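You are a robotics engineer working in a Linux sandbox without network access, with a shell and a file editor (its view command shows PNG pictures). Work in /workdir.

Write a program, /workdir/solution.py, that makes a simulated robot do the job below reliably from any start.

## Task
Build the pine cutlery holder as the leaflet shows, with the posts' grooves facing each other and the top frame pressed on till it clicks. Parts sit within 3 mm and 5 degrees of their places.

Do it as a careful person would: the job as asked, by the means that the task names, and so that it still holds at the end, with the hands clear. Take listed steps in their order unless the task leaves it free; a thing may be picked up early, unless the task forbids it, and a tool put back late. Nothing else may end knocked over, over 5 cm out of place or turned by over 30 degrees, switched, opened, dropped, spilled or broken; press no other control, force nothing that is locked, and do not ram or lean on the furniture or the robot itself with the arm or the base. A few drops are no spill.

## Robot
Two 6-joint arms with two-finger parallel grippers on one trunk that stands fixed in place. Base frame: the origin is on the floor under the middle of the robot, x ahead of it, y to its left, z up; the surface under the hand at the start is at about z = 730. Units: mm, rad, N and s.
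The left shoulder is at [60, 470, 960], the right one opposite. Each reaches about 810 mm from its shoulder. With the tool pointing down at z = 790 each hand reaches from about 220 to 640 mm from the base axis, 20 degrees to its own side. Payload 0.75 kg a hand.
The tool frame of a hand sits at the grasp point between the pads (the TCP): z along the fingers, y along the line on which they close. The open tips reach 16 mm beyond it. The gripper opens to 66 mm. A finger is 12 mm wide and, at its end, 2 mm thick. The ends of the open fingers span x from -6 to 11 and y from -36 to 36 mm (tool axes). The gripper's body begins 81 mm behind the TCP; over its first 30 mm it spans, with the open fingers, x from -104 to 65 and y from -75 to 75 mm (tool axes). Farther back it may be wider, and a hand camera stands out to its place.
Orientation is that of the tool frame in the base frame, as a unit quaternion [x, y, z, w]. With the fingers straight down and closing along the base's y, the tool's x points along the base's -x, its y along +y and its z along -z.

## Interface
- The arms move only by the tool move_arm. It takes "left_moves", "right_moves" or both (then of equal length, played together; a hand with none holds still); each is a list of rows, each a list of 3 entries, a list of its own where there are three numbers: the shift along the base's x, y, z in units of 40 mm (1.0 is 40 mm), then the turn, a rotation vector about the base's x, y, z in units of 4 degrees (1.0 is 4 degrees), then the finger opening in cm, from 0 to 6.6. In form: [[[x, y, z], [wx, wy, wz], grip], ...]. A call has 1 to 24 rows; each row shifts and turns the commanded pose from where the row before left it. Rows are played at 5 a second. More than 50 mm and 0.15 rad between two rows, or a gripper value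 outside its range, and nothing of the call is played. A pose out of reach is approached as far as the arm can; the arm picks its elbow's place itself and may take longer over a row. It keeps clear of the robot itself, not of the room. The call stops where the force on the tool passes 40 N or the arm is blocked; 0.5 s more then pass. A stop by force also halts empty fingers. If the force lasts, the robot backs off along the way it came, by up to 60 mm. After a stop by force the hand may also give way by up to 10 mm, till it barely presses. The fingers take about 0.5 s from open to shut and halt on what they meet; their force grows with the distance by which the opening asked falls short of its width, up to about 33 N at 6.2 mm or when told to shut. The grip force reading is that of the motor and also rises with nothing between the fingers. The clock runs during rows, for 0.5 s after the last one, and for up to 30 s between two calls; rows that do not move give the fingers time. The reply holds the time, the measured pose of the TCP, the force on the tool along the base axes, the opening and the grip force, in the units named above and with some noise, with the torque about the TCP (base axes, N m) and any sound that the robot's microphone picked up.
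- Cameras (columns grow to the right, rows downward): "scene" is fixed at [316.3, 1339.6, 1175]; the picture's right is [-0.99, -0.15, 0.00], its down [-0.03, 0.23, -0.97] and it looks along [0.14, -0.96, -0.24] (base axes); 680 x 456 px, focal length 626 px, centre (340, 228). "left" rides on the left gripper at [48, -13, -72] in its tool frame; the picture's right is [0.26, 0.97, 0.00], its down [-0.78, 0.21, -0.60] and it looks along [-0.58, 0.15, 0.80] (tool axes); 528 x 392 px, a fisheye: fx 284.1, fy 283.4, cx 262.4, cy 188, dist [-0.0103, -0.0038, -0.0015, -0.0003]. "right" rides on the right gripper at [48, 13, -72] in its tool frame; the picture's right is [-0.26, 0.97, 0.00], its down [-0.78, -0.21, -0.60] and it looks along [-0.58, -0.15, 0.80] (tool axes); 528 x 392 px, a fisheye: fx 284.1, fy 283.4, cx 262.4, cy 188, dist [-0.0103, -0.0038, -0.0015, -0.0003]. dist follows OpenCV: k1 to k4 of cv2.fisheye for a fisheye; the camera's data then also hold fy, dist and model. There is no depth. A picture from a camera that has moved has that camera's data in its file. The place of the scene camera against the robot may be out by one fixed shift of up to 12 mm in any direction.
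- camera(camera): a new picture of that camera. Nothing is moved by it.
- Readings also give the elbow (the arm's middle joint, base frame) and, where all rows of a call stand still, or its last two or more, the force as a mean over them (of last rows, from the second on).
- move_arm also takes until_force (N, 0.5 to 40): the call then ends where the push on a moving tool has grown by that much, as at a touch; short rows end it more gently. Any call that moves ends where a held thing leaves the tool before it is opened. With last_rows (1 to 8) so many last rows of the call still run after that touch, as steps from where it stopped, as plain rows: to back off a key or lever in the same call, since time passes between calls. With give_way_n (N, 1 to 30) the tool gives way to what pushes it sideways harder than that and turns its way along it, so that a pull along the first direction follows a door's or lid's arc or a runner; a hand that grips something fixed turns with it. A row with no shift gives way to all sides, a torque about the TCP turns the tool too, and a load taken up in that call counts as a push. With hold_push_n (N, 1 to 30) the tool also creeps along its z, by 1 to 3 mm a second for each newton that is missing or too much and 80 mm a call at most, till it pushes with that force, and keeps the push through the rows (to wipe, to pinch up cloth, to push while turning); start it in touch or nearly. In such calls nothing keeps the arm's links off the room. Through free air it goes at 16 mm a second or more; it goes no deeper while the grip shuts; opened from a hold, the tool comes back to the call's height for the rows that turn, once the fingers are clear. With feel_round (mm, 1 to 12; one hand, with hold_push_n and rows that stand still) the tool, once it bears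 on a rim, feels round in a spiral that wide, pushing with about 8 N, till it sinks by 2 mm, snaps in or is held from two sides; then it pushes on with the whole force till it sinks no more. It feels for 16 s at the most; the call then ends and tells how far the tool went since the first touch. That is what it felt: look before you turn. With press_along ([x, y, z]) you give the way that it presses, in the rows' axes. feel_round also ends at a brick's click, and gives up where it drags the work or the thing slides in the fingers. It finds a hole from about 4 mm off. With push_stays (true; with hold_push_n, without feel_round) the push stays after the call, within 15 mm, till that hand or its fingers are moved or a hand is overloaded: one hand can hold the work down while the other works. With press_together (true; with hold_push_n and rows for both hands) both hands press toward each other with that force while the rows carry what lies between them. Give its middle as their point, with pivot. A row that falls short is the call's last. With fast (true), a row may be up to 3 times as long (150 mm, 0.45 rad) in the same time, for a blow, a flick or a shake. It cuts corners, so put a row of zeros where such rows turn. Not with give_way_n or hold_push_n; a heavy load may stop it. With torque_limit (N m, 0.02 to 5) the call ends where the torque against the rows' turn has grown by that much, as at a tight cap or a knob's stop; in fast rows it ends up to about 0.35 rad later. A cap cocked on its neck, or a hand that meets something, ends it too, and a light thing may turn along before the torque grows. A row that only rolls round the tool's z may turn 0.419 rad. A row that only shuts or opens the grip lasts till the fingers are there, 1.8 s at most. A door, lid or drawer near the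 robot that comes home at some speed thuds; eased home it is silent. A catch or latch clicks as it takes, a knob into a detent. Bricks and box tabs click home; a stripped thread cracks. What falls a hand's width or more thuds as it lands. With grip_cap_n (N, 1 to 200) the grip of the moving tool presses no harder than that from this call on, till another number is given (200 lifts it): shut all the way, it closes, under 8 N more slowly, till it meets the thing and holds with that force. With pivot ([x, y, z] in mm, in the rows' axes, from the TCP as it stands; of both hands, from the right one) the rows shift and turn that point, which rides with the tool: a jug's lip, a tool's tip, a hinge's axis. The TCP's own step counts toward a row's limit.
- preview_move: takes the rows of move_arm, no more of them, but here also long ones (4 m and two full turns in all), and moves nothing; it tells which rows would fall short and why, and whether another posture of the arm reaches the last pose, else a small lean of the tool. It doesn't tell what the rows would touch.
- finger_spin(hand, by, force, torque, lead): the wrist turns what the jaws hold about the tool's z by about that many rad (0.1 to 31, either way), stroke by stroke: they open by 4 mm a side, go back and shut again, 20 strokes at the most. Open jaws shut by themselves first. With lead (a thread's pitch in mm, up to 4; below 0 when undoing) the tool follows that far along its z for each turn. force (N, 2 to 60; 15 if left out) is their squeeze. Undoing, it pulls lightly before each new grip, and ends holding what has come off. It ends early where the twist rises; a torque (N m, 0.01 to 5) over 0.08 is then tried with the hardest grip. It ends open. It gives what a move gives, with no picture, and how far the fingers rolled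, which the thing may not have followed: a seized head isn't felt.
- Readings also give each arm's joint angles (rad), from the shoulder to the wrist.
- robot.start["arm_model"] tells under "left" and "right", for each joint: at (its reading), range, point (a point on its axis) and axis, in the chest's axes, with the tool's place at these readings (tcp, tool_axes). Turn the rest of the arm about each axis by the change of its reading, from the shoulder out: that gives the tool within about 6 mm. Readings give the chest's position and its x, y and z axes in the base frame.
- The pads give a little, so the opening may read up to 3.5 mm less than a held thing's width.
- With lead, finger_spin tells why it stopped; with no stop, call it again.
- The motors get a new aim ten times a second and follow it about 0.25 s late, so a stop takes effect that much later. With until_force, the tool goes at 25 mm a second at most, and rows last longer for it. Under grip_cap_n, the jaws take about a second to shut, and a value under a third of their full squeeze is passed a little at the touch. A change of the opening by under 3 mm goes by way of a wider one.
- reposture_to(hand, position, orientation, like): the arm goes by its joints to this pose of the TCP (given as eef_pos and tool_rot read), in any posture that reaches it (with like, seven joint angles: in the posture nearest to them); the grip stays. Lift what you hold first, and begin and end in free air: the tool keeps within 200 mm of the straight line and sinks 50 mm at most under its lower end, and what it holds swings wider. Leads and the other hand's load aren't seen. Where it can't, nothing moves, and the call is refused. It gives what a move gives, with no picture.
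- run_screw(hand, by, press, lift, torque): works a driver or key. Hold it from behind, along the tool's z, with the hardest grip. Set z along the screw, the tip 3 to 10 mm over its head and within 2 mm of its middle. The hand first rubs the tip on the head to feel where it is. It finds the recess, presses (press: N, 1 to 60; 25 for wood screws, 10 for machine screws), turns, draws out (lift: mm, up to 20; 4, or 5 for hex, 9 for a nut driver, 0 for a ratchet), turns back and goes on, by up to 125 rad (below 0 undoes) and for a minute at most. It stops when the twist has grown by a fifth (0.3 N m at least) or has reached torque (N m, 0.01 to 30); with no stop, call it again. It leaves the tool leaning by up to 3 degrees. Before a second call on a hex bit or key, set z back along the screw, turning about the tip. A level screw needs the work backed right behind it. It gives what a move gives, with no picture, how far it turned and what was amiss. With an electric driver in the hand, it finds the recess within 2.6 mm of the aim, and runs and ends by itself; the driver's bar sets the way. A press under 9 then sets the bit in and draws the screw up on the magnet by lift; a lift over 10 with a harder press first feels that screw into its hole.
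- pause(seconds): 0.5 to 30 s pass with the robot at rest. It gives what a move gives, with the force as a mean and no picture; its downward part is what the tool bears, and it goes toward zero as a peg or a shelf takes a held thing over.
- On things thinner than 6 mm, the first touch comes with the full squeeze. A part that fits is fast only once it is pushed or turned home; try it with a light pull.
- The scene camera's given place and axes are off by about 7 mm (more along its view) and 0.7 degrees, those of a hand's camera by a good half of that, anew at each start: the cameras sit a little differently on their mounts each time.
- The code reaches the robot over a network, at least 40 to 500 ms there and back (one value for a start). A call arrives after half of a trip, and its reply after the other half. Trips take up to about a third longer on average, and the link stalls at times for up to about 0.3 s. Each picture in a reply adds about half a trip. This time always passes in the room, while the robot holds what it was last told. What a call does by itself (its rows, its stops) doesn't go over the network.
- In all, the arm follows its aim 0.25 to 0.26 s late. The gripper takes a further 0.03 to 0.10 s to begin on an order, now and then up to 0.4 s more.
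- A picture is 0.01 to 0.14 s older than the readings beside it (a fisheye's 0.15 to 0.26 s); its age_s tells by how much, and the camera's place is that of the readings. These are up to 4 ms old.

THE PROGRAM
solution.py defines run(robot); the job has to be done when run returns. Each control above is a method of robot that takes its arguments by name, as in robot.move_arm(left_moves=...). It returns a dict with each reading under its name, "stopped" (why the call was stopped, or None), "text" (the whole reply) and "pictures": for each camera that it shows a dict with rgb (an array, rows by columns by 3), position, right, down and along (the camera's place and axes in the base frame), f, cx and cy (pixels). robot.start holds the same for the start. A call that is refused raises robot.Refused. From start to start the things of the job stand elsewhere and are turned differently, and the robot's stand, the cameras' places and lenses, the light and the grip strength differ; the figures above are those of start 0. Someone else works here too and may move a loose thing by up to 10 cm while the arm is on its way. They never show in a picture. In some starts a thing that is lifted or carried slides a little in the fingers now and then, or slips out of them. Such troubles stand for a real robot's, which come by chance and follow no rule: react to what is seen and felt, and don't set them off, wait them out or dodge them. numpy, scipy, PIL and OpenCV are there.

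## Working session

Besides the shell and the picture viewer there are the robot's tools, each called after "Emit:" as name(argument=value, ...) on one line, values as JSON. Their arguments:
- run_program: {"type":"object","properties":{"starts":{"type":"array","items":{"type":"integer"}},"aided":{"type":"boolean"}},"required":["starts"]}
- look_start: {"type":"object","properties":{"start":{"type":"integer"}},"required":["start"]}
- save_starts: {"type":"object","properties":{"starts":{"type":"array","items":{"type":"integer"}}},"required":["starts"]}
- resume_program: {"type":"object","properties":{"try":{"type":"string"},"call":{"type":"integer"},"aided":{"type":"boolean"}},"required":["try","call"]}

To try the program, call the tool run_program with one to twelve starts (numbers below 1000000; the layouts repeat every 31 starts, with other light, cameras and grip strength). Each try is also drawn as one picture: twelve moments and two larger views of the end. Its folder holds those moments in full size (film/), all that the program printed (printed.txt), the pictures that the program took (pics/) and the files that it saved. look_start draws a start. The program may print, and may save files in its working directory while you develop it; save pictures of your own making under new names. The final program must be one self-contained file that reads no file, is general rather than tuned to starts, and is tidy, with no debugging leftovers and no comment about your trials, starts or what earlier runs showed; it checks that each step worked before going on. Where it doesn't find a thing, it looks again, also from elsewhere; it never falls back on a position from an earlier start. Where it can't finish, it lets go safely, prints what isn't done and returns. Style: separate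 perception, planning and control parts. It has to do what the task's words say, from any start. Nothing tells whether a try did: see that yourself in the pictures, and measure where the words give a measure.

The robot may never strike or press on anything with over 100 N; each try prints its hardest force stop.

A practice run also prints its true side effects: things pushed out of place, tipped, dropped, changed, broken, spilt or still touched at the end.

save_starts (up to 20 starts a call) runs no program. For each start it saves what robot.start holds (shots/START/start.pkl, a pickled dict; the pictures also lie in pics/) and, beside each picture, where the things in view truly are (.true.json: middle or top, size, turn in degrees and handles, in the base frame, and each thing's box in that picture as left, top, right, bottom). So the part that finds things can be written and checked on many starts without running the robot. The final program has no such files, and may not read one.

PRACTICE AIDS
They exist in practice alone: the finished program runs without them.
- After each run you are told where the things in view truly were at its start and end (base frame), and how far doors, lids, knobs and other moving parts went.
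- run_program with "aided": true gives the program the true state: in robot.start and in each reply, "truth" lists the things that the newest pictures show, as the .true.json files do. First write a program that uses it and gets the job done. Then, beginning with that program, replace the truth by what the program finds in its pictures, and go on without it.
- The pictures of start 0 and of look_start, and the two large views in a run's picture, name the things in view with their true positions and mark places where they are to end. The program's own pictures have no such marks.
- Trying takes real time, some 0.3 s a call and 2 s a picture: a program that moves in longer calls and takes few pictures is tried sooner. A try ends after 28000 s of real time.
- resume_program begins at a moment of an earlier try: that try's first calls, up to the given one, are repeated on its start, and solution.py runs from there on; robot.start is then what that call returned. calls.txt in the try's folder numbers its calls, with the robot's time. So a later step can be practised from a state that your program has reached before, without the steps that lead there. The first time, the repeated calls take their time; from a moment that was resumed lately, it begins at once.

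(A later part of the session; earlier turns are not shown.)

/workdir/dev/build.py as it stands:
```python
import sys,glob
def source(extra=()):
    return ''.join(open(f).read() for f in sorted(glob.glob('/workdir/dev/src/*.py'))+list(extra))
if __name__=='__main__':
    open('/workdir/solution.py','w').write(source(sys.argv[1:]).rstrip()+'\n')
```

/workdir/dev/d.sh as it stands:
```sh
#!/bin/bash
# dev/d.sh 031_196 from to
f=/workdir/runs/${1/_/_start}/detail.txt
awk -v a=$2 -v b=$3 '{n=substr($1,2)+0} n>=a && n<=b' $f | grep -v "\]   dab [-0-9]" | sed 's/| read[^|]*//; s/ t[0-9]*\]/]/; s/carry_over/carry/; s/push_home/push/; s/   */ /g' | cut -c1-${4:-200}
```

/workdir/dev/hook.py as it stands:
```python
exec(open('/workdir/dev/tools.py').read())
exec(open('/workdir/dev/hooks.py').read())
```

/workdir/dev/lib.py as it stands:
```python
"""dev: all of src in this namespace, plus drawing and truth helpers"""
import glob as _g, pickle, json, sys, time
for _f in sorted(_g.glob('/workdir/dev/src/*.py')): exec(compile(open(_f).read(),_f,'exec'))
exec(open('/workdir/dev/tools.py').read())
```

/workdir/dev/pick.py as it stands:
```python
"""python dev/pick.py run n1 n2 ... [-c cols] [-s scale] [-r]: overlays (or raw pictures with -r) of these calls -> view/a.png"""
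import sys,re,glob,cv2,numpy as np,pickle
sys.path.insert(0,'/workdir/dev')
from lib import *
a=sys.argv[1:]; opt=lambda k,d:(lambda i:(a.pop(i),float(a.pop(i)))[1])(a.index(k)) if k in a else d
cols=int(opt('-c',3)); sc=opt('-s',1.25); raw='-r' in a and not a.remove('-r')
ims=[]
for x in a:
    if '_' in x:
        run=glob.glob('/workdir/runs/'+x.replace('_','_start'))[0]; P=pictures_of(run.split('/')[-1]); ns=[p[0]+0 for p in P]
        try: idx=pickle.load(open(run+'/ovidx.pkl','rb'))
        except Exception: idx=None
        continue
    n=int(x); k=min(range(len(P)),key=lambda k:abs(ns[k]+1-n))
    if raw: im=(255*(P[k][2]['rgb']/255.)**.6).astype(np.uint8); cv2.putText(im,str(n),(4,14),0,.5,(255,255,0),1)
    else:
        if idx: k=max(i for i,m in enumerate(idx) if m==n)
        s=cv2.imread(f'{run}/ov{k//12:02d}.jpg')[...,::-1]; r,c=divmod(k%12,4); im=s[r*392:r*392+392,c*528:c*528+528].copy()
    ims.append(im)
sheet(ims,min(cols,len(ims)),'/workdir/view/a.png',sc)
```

View /workdir/view/a.png

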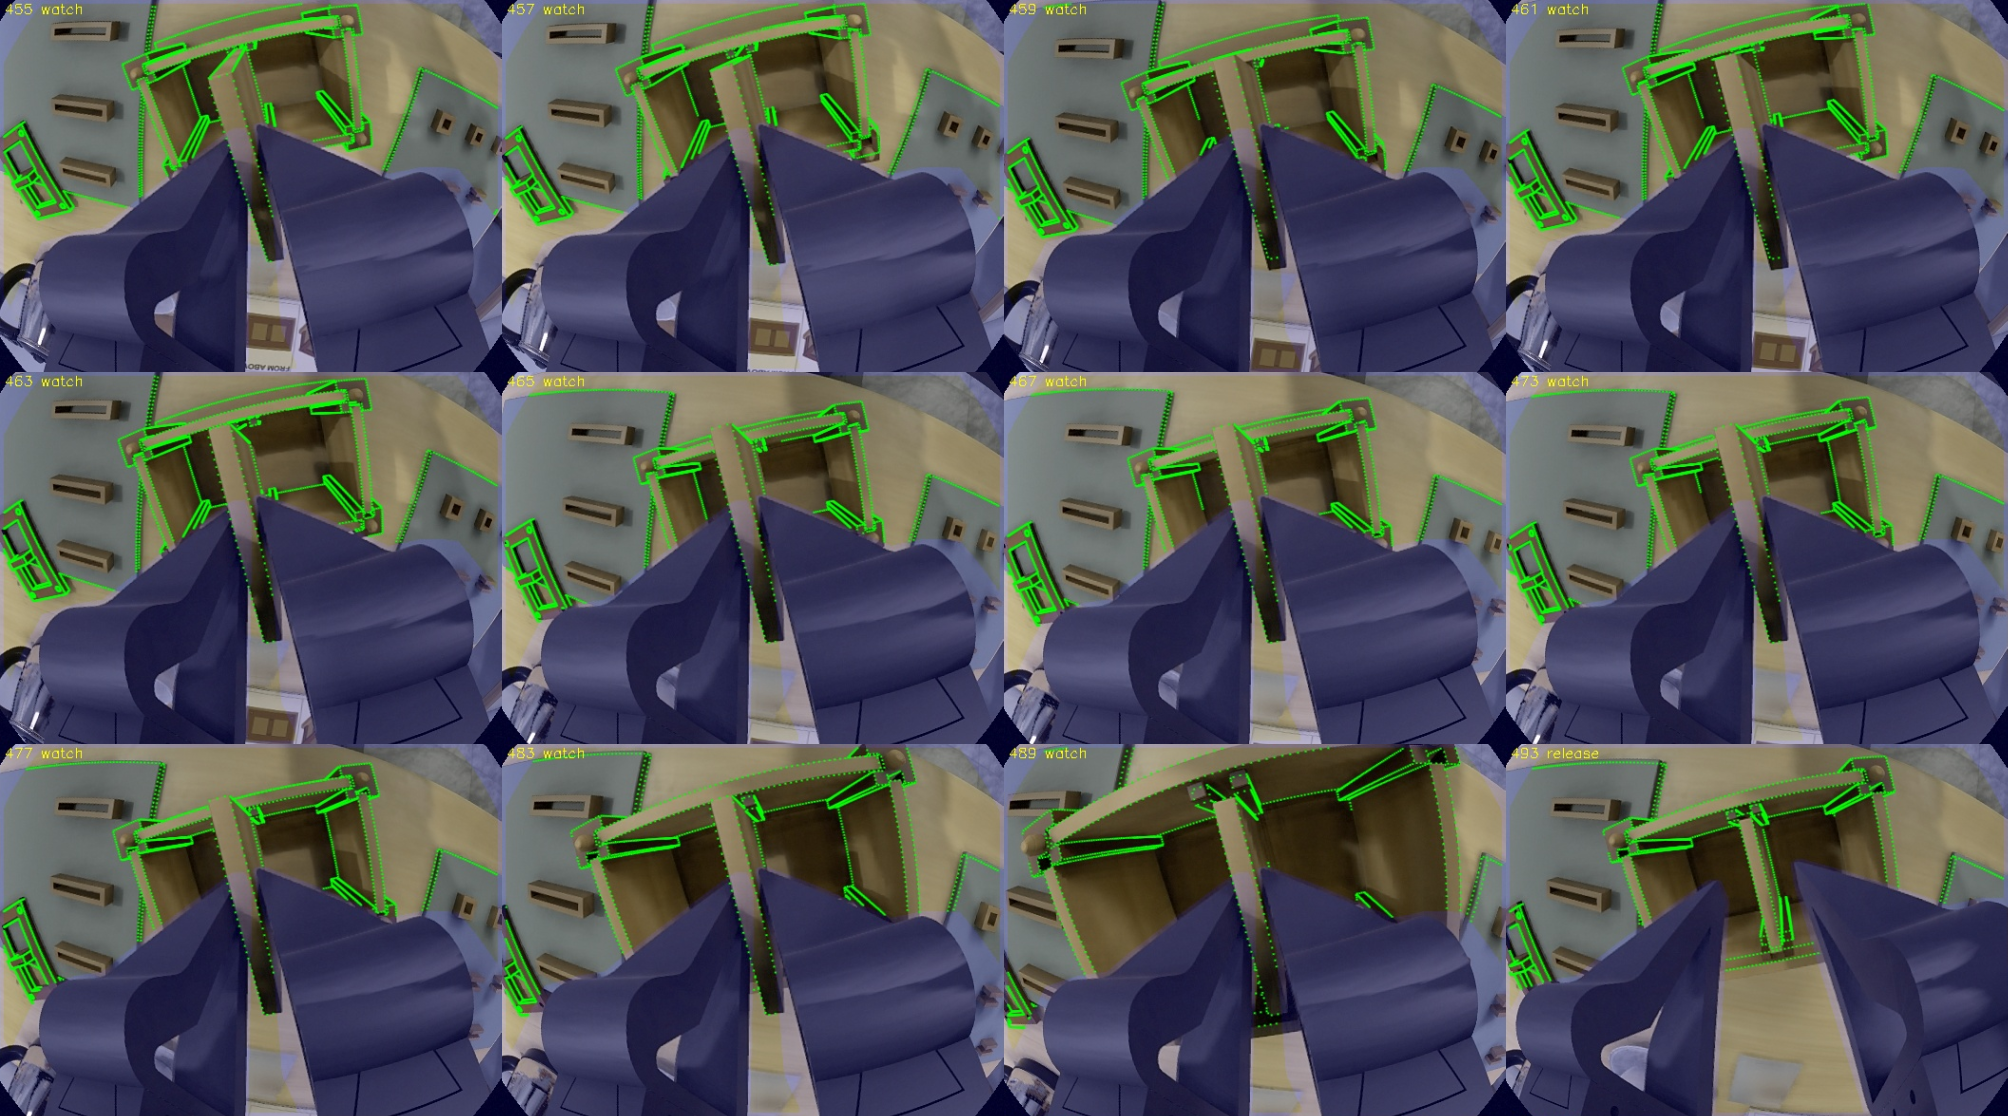

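```bash
cd /workdir; dev/d.sh 046_317 515 625 150 | sed 's/| held.*| F/F/' | head -70; python dev/pick.py 046_317 493 505 513 515 -c 2 -s 1.6
```

```text
[515] lower h 8.3 seen 0.71 -0.82 7.92 0.43 -0.11 -0.84 F [3. 2. 7.] 0.68 0.77 b0,t0,t10
[515] blocked 8.0 mates [7.5 7.8 8.3 8.1] -> aim [-0.22 0.11 0.05]
[517] dab h 11.5 seen 0.54 0.81 11.27 -0.09 -0.11 0.43 F [1. 0. 2.] 0.72 0.80 b0,t0,t10
[519] lower h 8.0 seen 0.44 0.61 7.76 0.29 -0.05 0.01 F [1. 0. 7.] 0.71 0.75 b0,t0,t10
[519] blocked 8.0 mates [7.5 7.6 8. 7.9] -> aim [-0.41 -0.14 0. ]
[521] dab h 12.1 seen -0.89 -0.20 11.93 -0.02 -0.14 0.25 F [1. 0. 2.] 0.74 0.79 b0,t0,t10
[523] lower h 8.1 seen -0.88 0.35 7.73 0.38 -0.12 -0.07 F [-3. -5. 6.] 0.72 0.80 b0,t0,t10
[523] blocked 8.0 mates [7.4 7.6 8.1 7.8] -> aim [ 0.26 -0.19 -0.03]
[525] dab h 12.6 seen 1.45 0.72 12.16 -0.35 -0.21 -0.19 F [1. 1. 1.] 0.74 0.80 b0,t0,t10
[527] dab h 11.7 seen 0.28 -0.14 11.55 -0.12 -0.05 -0.33 F [1. 1. 2.] 0.74 0.78 b0,t0,t10
[529] lower h 8.0 seen 0.39 -0.27 7.72 0.30 -0.04 -0.35 F [1. 1. 7.] 0.76 0.77 b0,t0,t10
[529] blocked 8.0 mates [7.5 7.6 8. 7.9] -> aim [-1.8 -0.49 0.04]
[531] dab h 10.7 seen -2.05 -0.95 10.59 0.14 0.04 0.23 F [1. 1. 2.] 0.76 0.76 b0,t0,t10
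[533] lower h 7.7 seen -1.71 -0.91 6.92 1.15 0.01 0.50 F [1. 1. 4.] 0.66 0.79 b0,t0,t10,t35,t35
[533] blocked 8.0 mates [6.2 6.2 7.7 7.7] -> aim [ 1.25 -0.34 0.07]
[535] dab h 11.3 seen 1.85 -0.38 11.09 0.25 -0.07 0.11 F [0. 0. 2.] 0.73 0.72 b0,t0,t10
[537] lower h 7.9 seen 1.50 -2.24 6.01 2.70 0.15 -0.61 F [4. 4. 8.] 0.64 0.77 b0,t0,t10,t35,t35
[537] blocked 8.0 mates [4.5 4.1 7.6 7.9] -> aim [-0.64 1.47 -0.13]
[539] dab h 10.8 seen -2.71 1.66 10.02 0.97 -0.12 -0.59 F [-2. -2. 2.] 0.63 0.56 b0,t0,t10,t35,t35
[541] dab h 12.8 seen 0.28 1.49 12.42 0.32 0.15 0.94 F [1. 0. 2.] 0.66 0.63 b0,t0,t10,t35,t35
[543] dab h 12.2 seen 0.40 0.79 12.15 0.11 -0.01 -0.57 F [1. 1. 3.] 0.66 0.69 b0,t0,t10,t35,t35
[545] lower h 8.6 seen 1.16 1.08 6.19 3.53 0.09 -0.46 F [1. 4. 5.] 0.65 0.69 b0,t0,t10,t35,t35
[545] blocked 8.0 mates [4. 3.8 8.4 8.6] -> aim [-1.2 0.99 0.11]
[547] dab h 11.4 seen -0.98 2.29 10.98 0.68 0.01 0.16 F [ 0. -2. 1.] 0.64 0.69 b0,t0,t10,t35,t35
[549] dab h 10.9 seen -0.11 0.36 10.70 0.14 -0.14 0.08 F [1. 0. 2.] 0.67 0.68 b0,t0,t10,t35,t35
[551] lower h 8.3 seen 0.10 -0.21 8.03 0.30 -0.07 0.07 F [0. 1. 4.] 0.68 0.65 b0,t0,t10,t35,t35
[551] blocked 8.0 mates [7.8 7.9 8.3 8.1] -> aim [-3.04 0.49 -0.08]
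[553] dab h 12.1 seen -3.01 0.36 11.69 0.66 0.00 -0.07 F [1. 0. 1.] 0.67 0.66 b0,t0,t10,t35,t35
[555] lower h 7.7 seen -4.17 -1.81 7.55 -0.12 0.08 -0.18 F [3. 3. 8.] 0.66 0.60 b0,t0,t10,t35,t35
[555] blocked 8.0 mates [7.7 7.5 7.4 7.6] -> aim [ 3.06 0.51 -0.47]
[557] dab h 12.4 seen 3.71 0.51 11.85 -0.37 -0.30 -0.23 F [0. 1. 2.] 0.67 0.59 b0,t0,t10,t35,t35
[559] lower h 8.2 seen 4.16 -0.59 8.06 0.02 -0.10 -0.31 F [-1. -2. 5.] 0.65 0.59 b0,t0,t10,t35,t35
[559] blocked 8.0 mates [7.9 8.1 8.2 8. ] -> aim [ 0.9 3.59 -0. ]
[561] dab h 9.2 seen 0.92 4.90 8.99 0.09 0.18 0.17 F [-1. -2. 1.] 0.69 0.68 b0,t0,t10,t35,t35
[563] dab h 12.5 seen 0.63 2.97 12.40 0.12 -0.05 0.34 F [-0. -1. 2.] 0.64 0.64 b0,t0,t10,t35,t35
[565] lower h 7.7 seen 0.90 1.85 7.56 0.13 0.03 0.39 F [-1. -2. 5.] 0.69 0.62 b0,t0,t10,t35,t35
[565] blocked 8.0 mates [7.5 7.4 7.6 7.7] -> aim [-0.3 -2.09 0.06]
[567] dab h 11.8 seen -0.70 -2.51 11.44 -0.35 -0.15 0.09 F [1. 1. 2.] 0.66 0.55 b0,t0,t10,t35,t35
[569] lower h 7.6 seen 0.03 -2.65 7.46 0.17 0.03 0.40 F [-3. -4. 4.] 0.72 0.53 b0,t0,t10
[569] blocked 8.0 mates [7.4 7.3 7.5 7.6] -> aim [-1.64 2.43 0.26]
[571] dab h 10.9 seen -1.08 1.65 10.63 0.02 -0.27 0.28 F [0. 0. 2.] 0.67 0.57 b0,t0,t10,t35,t35
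[573] lower h 7.5 seen -1.04 1.11 7.40 0.11 -0.06 0.34 F [1. 1. 4.] 0.69 0.60 b0,t0,t10,t35,t35
[573] blocked 8.0 mates [7.3 7.4 7.5 7.4] -> aim [ 2.49 -1.15 -0.35]
[575] dab h 13.4 seen 3.57 -1.44 12.85 0.41 -0.26 0.28 F [0. 0. 2.] 0.68 0.64 b0,t0,t10,t35,t35
[577] dab h 11.6 seen 2.61 -1.29 11.51 0.10 -0.07 -0.29 F [-0. 0. 2.] 0.71 0.62 b0,t0,t10
[579] lower h 7.9 seen 2.85 -1.57 7.83 -0.09 -0.05 -0.42 F [-1. -1. 5.] 0.68 0.59 b0,t0,t10,t35,t35
[579] blocked 8.0 mates [7.8 7.9 7.8 7.7] -> aim [ 0.9 3.59 -0. ]
[581] dab h 10.3 seen 0.60 4.82 10.06 0.06 -0.14 0.01 F [-1. -0. 2.] 0.69 0.63 b0,t0,t10,t35,t35
[583] dab h 10.9 seen 2.76 2.63 10.60 -0.09 0.19 -0.25 F [1. 0. 2.] 0.68 0.59 b0,t0,t10,t35,t35
[585] dab h 11.2 seen 0.19 4.05 11.03 0.01 0.13 0.13 F [1. 0. 2.] 0.67 0.64 b0,t0,t10,t35,t35
[587] lower h 7.8 seen 1.26 2.80 7.62 -0.20 0.02 0.15 F [2. 2. 5.] 0.67 0.58 b0,t0,t10,t35,t35
[587] blocked 8.0 mates [7.8 7.7 7.5 7.5] -> aim [-0.3 -2.09 0.06]
[589] dab h 13.6 seen 0.15 -2.61 12.84 -0.42 -0.46 0.51 F [1. 0. 3.] 0.68 0.62 b0,t0,t10,t35,t35
[591] lower h 7.9 seen -0.06 -2.88 7.66 -0.08 -0.18 0.22 F [ 0. -1. 4.] 0.68 0.55 b0,t0,t10,t35,t35
[591] blocked 8.0 mates [7.5 7.9 7.8 7.4] -> aim [-3.1 3.37 -0.31]
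[593] dab h 11.0 seen -3.12 4.31 10.88 -0.06 -0.05 -0.09 F [ 0. -1. 1.] 0.66 0.62 b0,t0,t10,t35,t35
[595] dab h 11.1 seen -4.75 3.85 10.78 0.32 0.08 -0.31 F [ 0. -1. 2.] 0.65 0.62 b0,t0,t10,t35,t35
[597] dab h 10.6 seen -3.00 3.69 10.06 0.24 0.37 -0.41 F [-2. -3. 2.] 0.63 0.59 b0,t0,t10,t35,t35
[599] lower h 7.6 seen -1.69 1.73 7.44 -0.22 -0.06 -0.38 F [-0. -2. 5.] 0.63 0.63 b0,t0,t10,t35,t35
[599] blocked 8.0 mates [7.5 7.6 7.4 7.2] -> aim [2.39 1.24 0.08]
[601] dab h 10.2 seen 1.73 1.15 9.87 0.22 0.19 0.33 F [-1. -1. 1.] 0.69 0.58 b0,t0,t10,t35,t35
[603] lower h 7.1 seen 2.52 -0.49 7.07 -0.01 0.04 -0.18 F [0. 1. 5.] 0.71 0.53 b0,t0,t10,t35,t35
[605] lower h 6.8 seen 2.63 -1.01 6.68 -0.16 0.00 -0.24 F [0. 0. 6.] 0.71 0.52 b0,t0,t10,t35,t35
[607] lower h 6.5 seen 2.96 -2.08 6.27 -0.14 0.09 0.09 F [-0. -1. 7.] 0.70 0.49 b0,t0,t10
[607] blocked 8.0 mates [6.5 6.3 6.1 6.3] -> aim [-2.91 -0.08 -0.23]
[609] dab h 14.5 seen -2.22 -0.77 13.71 -0.10 -0.65 -0.04 F [1. 1. 2.] 0.67 0.63 b0,t0,t10,t35,t35
[611] lower h 7.3 seen -3.11 -2.27 7.15 -0.24 -0.00 0.04 F [ 0. -2. 4.] 0.68 0.62 b0,t0,t10,t35,t35
[611] blocked 8.0 mates [7.3 7.3 7. 7. ] -> aim [ 1.1 3.83 -0.35]
[613] dab h 12.0 seen 2.26 2.67 11.66 -0.09 -0.26 -0.20 F [ 0. -0. 2.] 0.68 0.57 b0,t0,t10,t35,t35
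[615] dab h 10.6 seen 1.03 3.88 10.28 0.19 0.14 0.02 F [-1. -1. 2.] 0.70 0.63 b0,t0,t10,t35
```

View /workdir/view/a.png

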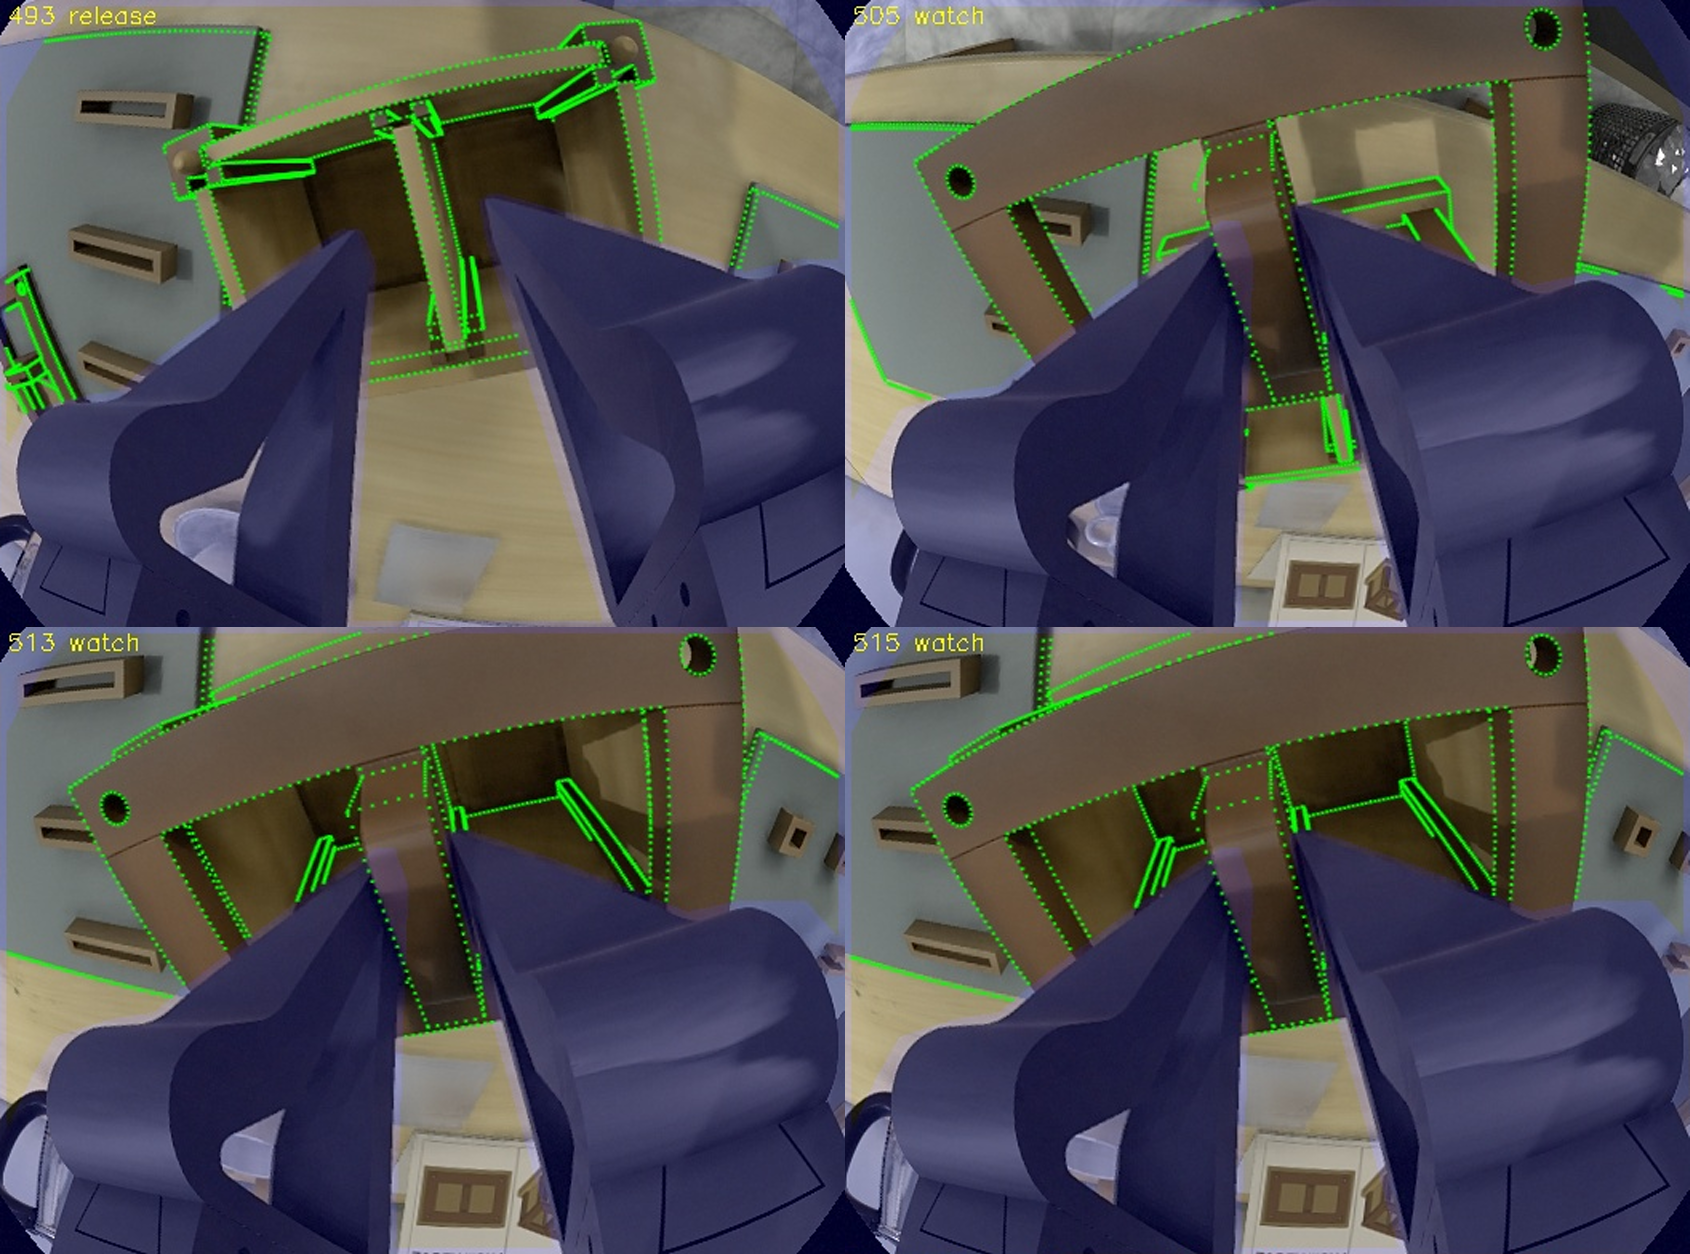

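```bash
cd /workdir; dev/d.sh 046_317 617 645 150 | sed 's/| held.*| F/F/' | head -20; python dev/pick.py 046_317 493 -c 1 -s 1 -r; cp view/a.png view/b.png; n=$(grep "locate base" runs/046_start317/detail.txt | awk '{n=substr($1,2)+0} n>619{print n; exit}'); python dev/pick.py 046_317 $n -c 1 -s 1 -r; cp view/a.png view/c.png;  python dev/pick.py 046_317 $n -c 1 -s 1; python - <<'E'
import cv2,numpy as np
b,c,a=[cv2.imread(f'/workdir/view/{k}.png') for k in 'bca']
z=lambda im,x,y:cv2.resize(im[y:y+200,x:x+240],None,fx=2.6,fy=2.6,interpolation=cv2.INTER_CUBIC)
cv2.imwrite('/workdir/view/a.png',np.hstack([z(b,150,50),z(c,140,0),z(a,140,0)]))
E
```

```text
[617] lower h 6.5 seen 1.35 2.98 6.42 -0.03 0.09 -0.39 F [-1. -2. 5.] 0.68 0.57 b0,t0,t10
[619] lower h 7.4 seen 1.82 0.10 7.04 -0.27 -0.13 -1.33 F [2. 2. 7.] 0.68 0.51 b0,t0,t10
[619] blocked 8.0 mates [7.1 7.4 7. 6.7] -> aim [ 3.06 0.51 -0.47]
[619] Setback: the top frame did not go in.
[624] locate post board True 426.91 275.95 729.72 -0.01 -0.01 -88.32 post board:83/1.00/0.99
[627] locate panel board False
[629] locate panel board False
[631] locate panel board False
[635] locate panel board True 406.50 -303.22 730.07 -0.01 0.02 -91.76 panel board:75/0.94/0.99
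[638] locate base False
[640] locate base False
[642] locate base True 362.63 -9.21 729.96 -0.01 -0.02 27.59 base:30/0.56/0.82
[642] == top frame right top frame lean 0 at [-0. -2. 23.] slot [0. 0.] cost 0.1 tip [0. 0. 0.]
[644] look pick held -2.46 0.07 -0.82 0.16 16.56 -0.11 top frame:138/0.70/0.96 t4,t12,t35,t35
```

View /workdir/view/a.png

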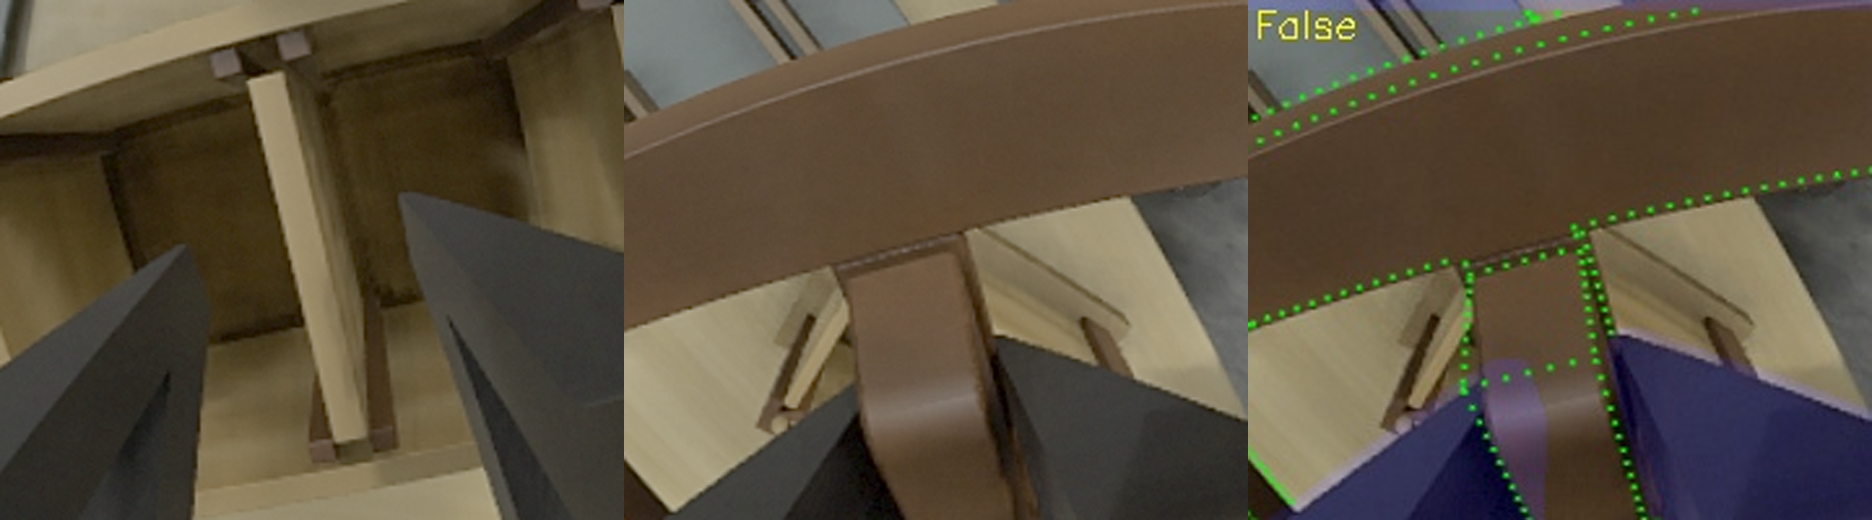

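```bash
cd /workdir; cat dev/rp.py; sed -n 440,446p runs/046_start317/calls.txt; dev/d.sh 046_320 215 262 170 | sed 's/| F.*\]//' | head -40
```

```text
# replay calls of an earlier run, printing the truth: python dev/rp.py 031_197 from to
import sys
run,a,b=sys.argv[1],int(sys.argv[2]),int(sys.argv[3])
open('/workdir/solution.py','w').write(f'''
import pickle, numpy as np
def run(robot):
    log=pickle.load(open('/workdir/runs/{run.replace("_","_start")}/log.pkl','rb'))
    for n in range({a}+1,{b}+1):
        name,args,_=log[n-1]
        if name=='camera': continue
        getattr(robot,name)(**args)
        T=robot.camera(camera='scene')['truth']
        T=T['things'] if isinstance(T,dict) else T
        print(n,' | '.join(t['name'][0]+' '+','.join(f'{{x:.1f}}' for x in t['centre'])+f" y{{t['yaw']:.1f}} t{{t['tilt']}}" for t in T if t['name'] in ('pine base','corner post','wide panel')))
''')
440 836.4 s camera
441 842.6 s move_arm
442 842.9 s camera
443 846.0 s move_arm
444 846.3 s camera
445 847.9 s move_arm
446 850.4 s move_arm
[215] look pick ov7 True part 6:99/0.85/0.68 post board:26/0.97/0.98 p0
[217] look pick ov7 True part 6:113/0.85/0.76 post board:16/1.00/0.98 p0
[219] look pick ov7 True part 6:101/0.86/0.79 post board:16/0.95/0.96 p0
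[220] shut 5.1 32.3
[222] look pick held 0.13 0.13 -1.32 0.23 0.29 -0.07 part 6:78/0.82/0.88 p4,p12
[224] look pick held 0.12 0.06 -1.32 0.11 0.32 -0.07 part 6:77/0.79/0.76 p4,p12
[226] carry h 125.6 seen -3.04 -0.29 125.23 0.01 0.39 -0.13 | held 0.25 0.08 -1.13 -0.00 0.17 0.01  0.74 0.80 b5,p0,p10
[228] carry h 103.1 seen 0.43 -0.55 103.06 -0.20 -0.07 -0.06 | held 0.33 0.14 -1.22 -0.23 0.17 0.05  0.74 0.79 b1,p0,p10
[230] dab h 103.9 seen 1.07 0.42 103.78 0.05 -0.09 0.50 | held 0.33 0.11 -1.16 -0.21 0.18 0.01  0.74 0.89 b1,p0,p10,p35,p35
[232] lower h 89.7 seen 0.34 -1.00 89.66 -0.45 -0.01 0.06 | held 0.32 0.16 -1.16 -0.36 0.19 0.03  0.78 0.80 b1,p0,p10
[234] dab h 91.9 seen -0.06 -0.61 91.88 -0.20 0.01 -0.11 | held 0.33 0.19 -1.19 -0.46 0.20 0.03  0.78 0.84 b1,p0,p10,p35
[236] dab h 92.2 seen -0.39 0.15 92.11 -0.06 0.13 0.02 | held 0.33 0.19 -1.20 -0.51 0.19 0.06  0.79 0.79 b1,p0,p10
[238] lower h 87.2 seen -1.45 0.54 86.96 0.14 0.28 -0.48 | held 0.25 0.19 -1.21 -0.55 0.17 0.01  0.68 0.71 b1,p0,p10,p35,p35
[240] lower h 89.3 seen -4.01 -0.48 86.80 -0.47 2.56 -0.11 | held 0.22 0.38 -1.71 -1.41 -1.98 -0.20  0.74 0.69 b1,p0,p10
[240] blocked 88.0 mates [89.3 84.3] -> aim [ 0.3 -0.13 -0.04]
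[242] dab h 90.2 seen -0.15 0.57 89.72 -0.16 0.54 0.19 | held 0.20 0.41 -1.61 -1.33 -2.32 -0.10  0.76 0.83 b1,p0,p10,p35
[244] dab h 91.0 seen 0.01 -1.26 90.93 -0.32 -0.07 -0.23 | held 0.21 0.43 -1.59 -1.30 -2.30 -0.08  0.70 0.81 b1,p0,p10,p35
[246] dab h 91.9 seen 0.04 -0.68 91.70 -0.07 0.16 -0.30 | held 0.21 0.40 -1.56 -1.29 -2.39 -0.01  0.71 0.86 b1,p0,p10
[248] dab h 92.1 seen 0.11 0.39 91.93 -0.06 0.15 0.15 | held 0.24 0.39 -1.56 -1.29 -2.40 0.05  0.70 0.83 b1,p0,p10
[250] dab h 90.8 seen 0.42 0.13 90.75 -0.02 -0.10 0.13 | held 0.20 0.39 -1.50 -1.26 -2.36 0.08  0.71 0.84 b1,p0,p10
[252] lower h 88.9 seen -0.92 1.23 88.71 0.45 0.24 -0.16 | held 0.15 0.39 -1.27 -1.25 -2.31 0.17  0.75 0.79 b1,p0,p10,p35,p35
[252] blocked 88.0 mates [88.9 88.5] -> aim [-0.05 -0.49 0.13]
[254] dab h 91.9 seen 0.12 0.02 91.84 -0.21 -0.10 -0.08 | held 0.18 0.40 -1.39 -1.24 -2.18 0.17  0.64 0.84 b1,p0,p10
[256] dab h 91.6 seen 0.28 -0.88 91.48 -0.03 0.11 0.32 | held 0.19 0.38 -1.54 -1.23 -2.07 0.15  0.69 0.79 b1,p0,p10,p35,p35
[258] dab h 91.2 seen -0.61 -0.05 90.96 -0.05 0.24 0.31 | held 0.17 0.38 -1.50 -1.23 -2.10 0.16  0.70 0.81 b1,p0,p10
[260] dab h 92.3 seen -0.01 -0.09 92.18 -0.12 0.14 -0.08 | held 0.15 0.37 -1.50 -1.23 -2.08 0.18  0.68 0.84 b1,p0,p10,p35,p35
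[262] dab h 91.8 seen -0.83 -0.20 91.61 -0.03 0.24 -0.12 | held 0.10 0.35 -1.51 -1.24 -2.05 0.23  0.74 0.80 b1,p0,p10
```

```bash
cd /workdir; sed -i "s/('pine base','corner post','wide panel')/('pine base','corner post','wide panel','narrow panel')/" dev/rp.py; python dev/rp.py 046_317 453 493
```

```text
(no output)
```

Emit:
resume_program(try="046_start317", call=453, aided=true)

```text
start 317: the program ran to its end; ended at 933 s after 42 calls; force stops 0; side effects: none; picture: runs/047_start317/film.png
truly, at the start (base frame, mm): pine base middle [496.0, -8.0, 740.0], turned 76.0 degrees; corner post middle [342.0, 366.0, 793.0], turned 1.0 degrees; corner post middle [343.0, 300.0, 793.0], turned -89.0 degrees; corner post middle [344.0, 234.0, 793.0], turned -179.0 degrees; corner post middle [346.0, 168.0, 793.0], turned 1.0 degrees; wide panel middle [426.0, 268.0, 782.0], turned 91.0 degrees; wide panel middle [511.0, 270.0, 782.0], turned 91.0 degrees; narrow panel middle [321.0, -230.0, 782.0], turned -92.0 degrees; narrow panel middle [406.0, -233.0, 782.0], turned -92.0 degrees; narrow panel middle [491.0, -237.0, 782.0], turned -92.0 degrees; top frame middle [519.0, -358.0, 752.0], turned -154.0 degrees; panel board middle [403.0, -308.0, 743.0], turned -92.0 degrees; cup middle [664.0, -167.0, 767.0], turned -86.0 degrees; saucer middle [663.0, -150.0, 741.0], turned -90.0 degrees; post board middle [429.0, 268.0, 743.0], turned -89.0 degrees; silver sachet middle [637.0, -2.0, 733.0]
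truly, at the end (base frame, mm): pine base middle [351.0, -52.0, 740.0], turned 114.0 degrees; corner post middle [290.0, -11.0, 792.0], turned -66.0 degrees; corner post middle [380.0, 31.0, 795.0], turned -156.0 degrees; corner post middle [431.0, -84.0, 795.0], turned 114.0 degrees; corner post middle [340.0, -124.0, 792.0], turned 24.0 degrees; wide panel middle [403.0, -27.0, 796.0], turned 115.0 degrees; wide panel middle [317.0, -67.0, 794.0], turned -66.0 degrees; narrow panel middle [325.0, 5.0, 794.0], turned -156.0 degrees; narrow panel middle [376.0, -108.0, 794.0], turned -156.0 degrees; narrow panel middle [351.0, -48.0, 802.0], turned -156.0 degrees; top frame middle [519.0, -358.0, 752.0], turned -154.0 degrees; panel board middle [403.0, -308.0, 743.0], turned -92.0 degrees; silver sachet middle [637.0, -2.0, 733.0]; cup middle [664.0, -167.0, 767.0], turned -86.0 degrees; post board middle [429.0, 268.0, 743.0], turned -89.0 degrees; saucer middle [663.0, -150.0, 741.0], turned -90.0 degrees
truly, parts that move: kettle lid turns from 0 (shut) to 82 (open) degrees: -0 at the start, -0 to -0 on the way, -0 at the end
114.0 t14 | c 347.0,-121.0,801.0 y24.0 t4 | w 394.0,-32.0,794.0 y114.0 t14 | w 324.0,-64.0,803.0 y-66.0 t3 | n 331.0,8.0,799.0 y-156.0 t6 | n 382.0,-106.0,799.0 y-156.0 t6 | n 359.0,-45.0,856.0 y-157.0 t41
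482 p 351.0,-51.0,743.0 y114.0 t3 | c 292.0,-10.0,797.0 y-66.0 t1 | c 371.0,26.0,792.0 y-156.0 t15 | c 422.0,-87.0,793.0 y114.0 t15 | c 343.0,-123.0,797.0 y24.0 t1 | w 395.0,-31.0,794.0 y114.0 t16 | w 319.0,-65.0,799.0 y-66.0 t1 | n 328.0,6.0,796.0 y-156.0 t3 | n 379.0,-107.0,796.0 y-156.0 t3 | n 357.0,-44.0,849.0 y-158.0 t49
484 p 351.0,-52.0,740.0 y114.0 t0 | c 288.0,-11.0,792.0 y-66.0 t5 | c 370.0,26.0,793.0 y-156.0 t15 | c 421.0,-87.0,794.0 y114.0 t15 | c 339.0,-124.0,792.0 y24.0 t4 | w 394.0,-32.0,794.0 y114.0 t15 | w 315.0,-67.0,794.0 y-66.0 t5 | n 325.0,5.0,794.0 y-156.0 t0 | n 376.0,-108.0,794.0 y-156.0 t0 | n 354.0,-44.0,845.0 y-159.0 t55
486 p 351.0,-51.0,740.0 y114.0 t0 | c 288.0,-11.0,792.0 y-66.0 t5 | c 372.0,27.0,794.0 y-156.0 t17 | c 423.0,-87.0,795.0 y114.0 t17 | c 338.0,-125.0,792.0 y24.0 t5 | w 395.0,-31.0,795.0 y115.0 t17 | w 315.0,-67.0,794.0 y-66.0 t5 | n 325.0,5.0,794.0 y-156.0 t0 | n 376.0,-108.0,794.0 y-156.0 t0 | n 355.0,-43.0,843.0 y-159.0 t55
488 p 351.0,-51.0,740.0 y114.0 t0 | c 287.0,-12.0,792.0 y-66.0 t7 | c 376.0,29.0,794.0 y-156.0 t22 | c 427.0,-85.0,795.0 y114.0 t22 | c 337.0,-125.0,792.0 y24.0 t7 | w 399.0,-29.0,795.0 y115.0 t22 | w 314.0,-67.0,794.0 y-66.0 t7 | n 325.0,5.0,794.0 y-156.0 t0 | n 376.0,-108.0,794.0 y-156.0 t0 | n 355.0,-42.0,835.0 y-158.0 t47
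490 p 351.0,-52.0,740.0 y114.0 t0 | c 285.0,-13.0,793.0 y-66.0 t8 | c 378.0,30.0,796.0 y-156.0 t24 | c 429.0,-85.0,796.0 y114.0 t24 | c 336.0,-126.0,793.0 y24.0 t8 | w 401.0,-28.0,796.0 y115.0 t25 | w 313.0,-69.0,794.0 y-66.0 t9 | n 325.0,5.0,794.0 y-156.0 t1 | n 376.0,-108.0,794.0 y-156.0 t0 | n 355.0,-45.0,829.0 y-157.0 t42
491 p 351.0,-52.0,740.0 y114.0 t0 | c 290.0,-11.0,792.0 y-66.0 t3 | c 380.0,31.0,795.0 y-156.0 t27 | c 431.0,-84.0,795.0 y114.0 t27 | c 340.0,-124.0,792.0 y24.0 t3 | w 403.0,-27.0,796.0 y115.0 t27 | w 317.0,-67.0,794.0 y-66.0 t3 | n 325.0,5.0,794.0 y-156.0 t0 | n 376.0,-108.0,794.0 y-156.0 t0 | n 351.0,-48.0,802.0 y-156.0 t1
492 p 351.0,-52.0,740.0 y114.0 t0 | c 290.0,-11.0,792.0 y-66.0 t3 | c 380.0,31.0,795.0 y-156.0 t27 | c 431.0,-84.0,795.0 y114.0 t27 | c 340.0,-124.0,792.0 y24.0 t3 | w 403.0,-27.0,796.0 y115.0 t27 | w 317.0,-67.0,794.0 y-66.0 t3 | n 325.0,5.0,794.0 y-156.0 t0 | n 376.0,-108.0,794.0 y-156.0 t0 | n 351.0,-48.0,802.0 y-156.0 t1
```

```bash
cd /workdir; sed 's/\.0//g' runs/047_start317/printed.txt | cut -c1-260 | head -16; cd dev; python build.py hook.py
```

```text
454 p 350,-52,740 y114 t0 | c 291,-10,791 y-66 t0 | c 359,20,791 y-154 t0 | c 409,-93,791 y114 t0 | c 342,-124,791 y24 t0 | w 382,-38,794 y114 t0 | w 319,-66,794 y-65 t0 | n 325,4,794 y-156 t0 | n 375,-109,794 y-156 t0 | n 349,-51,886 y-155 t1
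456 p 350,-52,740 y114 t0 | c 291,-10,791 y-66 t0 | c 361,21,792 y-156 t3 | c 412,-92,792 y114 t3 | c 342,-124,791 y23 t0 | w 385,-37,794 y114 t3 | w 318,-66,794 y-66 t0 | n 325,4,794 y-156 t0 | n 375,-109,794 y-156 t0 | n 351,-50,876 y-156 t5
458 p 350,-52,740 y114 t0 | c 291,-10,791 y-66 t0 | c 362,21,792 y-156 t4 | c 412,-92,792 y114 t4 | c 342,-124,791 y23 t0 | w 385,-36,794 y114 t4 | w 318,-66,794 y-66 t0 | n 324,4,794 y-156 t0 | n 375,-109,794 y-156 t0 | n 348,-50,874 y-156 t9
460 p 350,-52,740 y114 t0 | c 291,-10,791 y-66 t0 | c 359,20,792 y-156 t0 | c 410,-93,792 y114 t0 | c 342,-124,791 y23 t0 | w 382,-37,794 y114 t0 | w 318,-66,794 y-66 t0 | n 325,4,794 y-156 t0 | n 375,-109,794 y-156 t0 | n 357,-49,877 y-156 t10
462 p 350,-52,740 y114 t0 | c 291,-10,791 y-66 t0 | c 360,20,792 y-156 t2 | c 411,-93,792 y114 t2 | c 342,-124,791 y23 t0 | w 383,-37,794 y114 t2 | w 318,-66,794 y-66 t0 | n 325,4,794 y-156 t0 | n 375,-109,794 y-156 t0 | n 357,-49,876 y-155 t12
464 p 350,-52,740 y114 t0 | c 291,-10,791 y-66 t0 | c 359,20,791 y-156 t0 | c 409,-93,791 y114 t0 | c 342,-124,791 y23 t0 | w 382,-37,794 y114 t0 | w 318,-66,794 y-66 t0 | n 325,4,794 y-156 t0 | n 375,-109,794 y-156 t0 | n 351,-52,880 y-156 t3
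466 p 350,-52,740 y114 t0 | c 291,-10,792 y-66 t0 | c 359,20,792 y-156 t0 | c 410,-93,792 y114 t0 | c 342,-124,791 y23 t0 | w 382,-37,794 y114 t0 | w 318,-66,794 y-66 t0 | n 324,4,794 y-156 t0 | n 375,-109,794 y-156 t0 | n 351,-52,870 y-156 t3
468 p 350,-52,740 y114 t0 | c 291,-10,791 y-66 t0 | c 362,21,792 y-156 t4 | c 412,-92,792 y114 t4 | c 342,-124,791 y23 t0 | w 385,-36,794 y114 t4 | w 319,-66,794 y-66 t0 | n 324,4,794 y-156 t0 | n 375,-109,794 y-156 t0 | n 352,-50,874 y-157 t9
470 p 350,-52,740 y114 t0 | c 291,-10,791 y-66 t0 | c 359,20,792 y-156 t1 | c 410,-93,792 y114 t1 | c 342,-124,791 y23 t0 | w 383,-37,794 y114 t1 | w 319,-66,794 y-66 t0 | n 325,4,794 y-156 t0 | n 375,-109,794 y-156 t0 | n 354,-49,876 y-156 t10
472 p 350,-52,740 y114 t0 | c 291,-10,791 y-66 t0 | c 359,20,792 y-156 t1 | c 410,-93,792 y114 t1 | c 342,-124,791 y23 t0 | w 382,-37,794 y114 t1 | w 319,-66,794 y-66 t0 | n 325,4,794 y-156 t0 | n 375,-109,794 y-156 t0 | n 353,-49,876 y-156 t11
474 p 350,-52,740 y114 t0 | c 291,-10,792 y-66 t0 | c 362,21,792 y-156 t5 | c 413,-92,792 y114 t4 | c 342,-124,792 y23 t0 | w 385,-36,794 y114 t5 | w 319,-66,794 y-66 t0 | n 325,4,794 y-156 t0 | n 375,-109,794 y-156 t0 | n 355,-47,873 y-157 t16
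476 p 351,-52,741 y114 t1 | c 292,-10,793 y-66 t1 | c 364,22,792 y-156 t6 | c 414,-91,792 y114 t6 | c 343,-123,793 y23 t1 | w 387,-35,794 y114 t7 | w 320,-66,795 y-66 t1 | n 325,5,794 y-156 t1 | n 376,-108,794 y-156 t1 | n 355,-47,869 y-157 t23
478 p 351,-52,743 y114 t4 | c 295,-9,797 y-66 t4 | c 367,24,793 y-156 t10 | c 418,-90,793 y114 t10 | c 346,-122,797 y23 t4 | w 390,-33,794 y114 t10 | w 323,-64,799 y-66 t4 | n 329,6,797 y-156 t4 | n 380,-107,797 y-156 t4 | n 357,-46,865 y-157 t29
480 p 352,-51,745 y114 t6 | c 296,-8,801 y-66 t4 | c 371,25,792 y-156 t14 | c 421,-88,793 y114 t14 | c 347,-121,801 y24 t4 | w 394,-32,794 y114 t14 | w 324,-64,803 y-66 t3 | n 331,8,799 y-156 t6 | n 382,-106,799 y-156 t6 | n 359,-45,856 y-157 t41
482 p 351,-51,743 y114 t3 | c 292,-10,797 y-66 t1 | c 371,26,792 y-156 t15 | c 422,-87,793 y114 t15 | c 343,-123,797 y24 t1 | w 395,-31,794 y114 t16 | w 319,-65,799 y-66 t1 | n 328,6,796 y-156 t3 | n 379,-107,796 y-156 t3 | n 357,-44,849 y-158 t49
484 p 351,-52,740 y114 t0 | c 288,-11,792 y-66 t5 | c 370,26,793 y-156 t15 | c 421,-87,794 y114 t15 | c 339,-124,792 y24 t4 | w 394,-32,794 y114 t15 | w 315,-67,794 y-66 t5 | n 325,5,794 y-156 t0 | n 376,-108,794 y-156 t0 | n 354,-44,845 y-159 t55
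```

```bash
cd /workdir; grep -E "==|locate base|look release|Setback" runs/046_start317/detail.txt | awk '{n=substr($1,2)+0} n>700 && n<1000' | cut -c1-150; grep -E "==|locate post|Setback" runs/046_start320/detail.txt | awk '{n=substr($1,2)+0} n>200 && n<500' | cut -c1-150; python dev/pick.py 046_320 222 228 236 238 240 252 -c 3 -s 1.2
```

```text
[715 t1442] look release ov25 True top frame:179/0.81/0.89 top frame:179/0.81/0.89 t0
[715 t1442] == end panel left part 8 lean 0 at [-9.  0. 78.] slot [-62.   0.] cost 0.1 tip [0. 0. 0.]
[715 t1442] == slide (352,-46,-66) -> (376,-38,-66)
[743 t1491] look release ov26 True part 8:38/0.97/0.96 base:18/0.97/0.93 b0 pitch 0.4 proud 1.6
[743 t1491] == end panel left part 8 lean 0 at [-9.  0. 78.] slot [-62.   0.] cost 0.1 tip [0. 0. 0.]
[743 t1491] == slide (368,-41,-67) -> (380,-41,-67)
[768 t1528] look release ov27 True part 8:38/0.87/0.96 base:23/0.81/0.92 b0 pitch 0.8 proud 1.1
[768 t1528] == end panel left part 8 lean 0 at [-9.  0. 78.] slot [-62.   0.] cost 0.1 tip [0. 0. 0.]
[768 t1528] == slide (370,-43,-67) -> (382,-43,-67)
[793 t1565] look release ov28 True part 8:26/0.95/0.96 base:21/0.99/0.86 b0 pitch 0.8 proud 0.5
[793 t1565] == top frame right top frame lean 0 at [ 0.  2. 23.] slot [0. 0.] cost 0.1 tip [0. 0. 0.]
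[923 t1839] Setback: the top frame did not go in.
[943 t1896] locate base True 377.28 -43.74 730.09 0.04 -0.01 -69.05 base:57/0.92/0.91
[943 t1896] == top frame right top frame lean 0 at [ 0.  2. 23.] slot [0. 0.] cost 0.1 tip [0. 0. 0.]
[212 t359] == wide panel left part 6 lean 0 at [25.  0. 78.] slot [ 0. 37.] cost 0.2 tip [0. 0. 0.]
[316 t579] Setback: the wide panel did not go in.
[319 t588] locate post board True 307.42 151.72 729.87 0.01 -0.04 -90.66 post board:59/0.59/0.92
[329 t610] == wide panel left part 6 lean 0 at [25.  0. 78.] slot [ 0. 37.] cost 0.2 tip [0. 0. 0.]
[423 t819] Setback: the wide panel did not go in.
[427 t828] locate post board True 330.45 158.27 729.77 -0.01 -0.00 179.21 post board:77/0.67/0.75
[437 t850] == part to put back left part 6 lean 0 at [25.  0. 78.] slot [ 0. 85.] cost 0.2 tip [0. 0. 0.]
[450 t882] Setback: the post board is not where it should be.
[455 t894] locate post board True 288.42 137.85 729.79 0.01 -0.01 85.48 post board:59/0.62/0.88
[465 t917] == part to put back left part 6 lean 0 at [25.  0. 78.] slot [ 0. 85.] cost 0.2 tip [0. 0. 0.]
```

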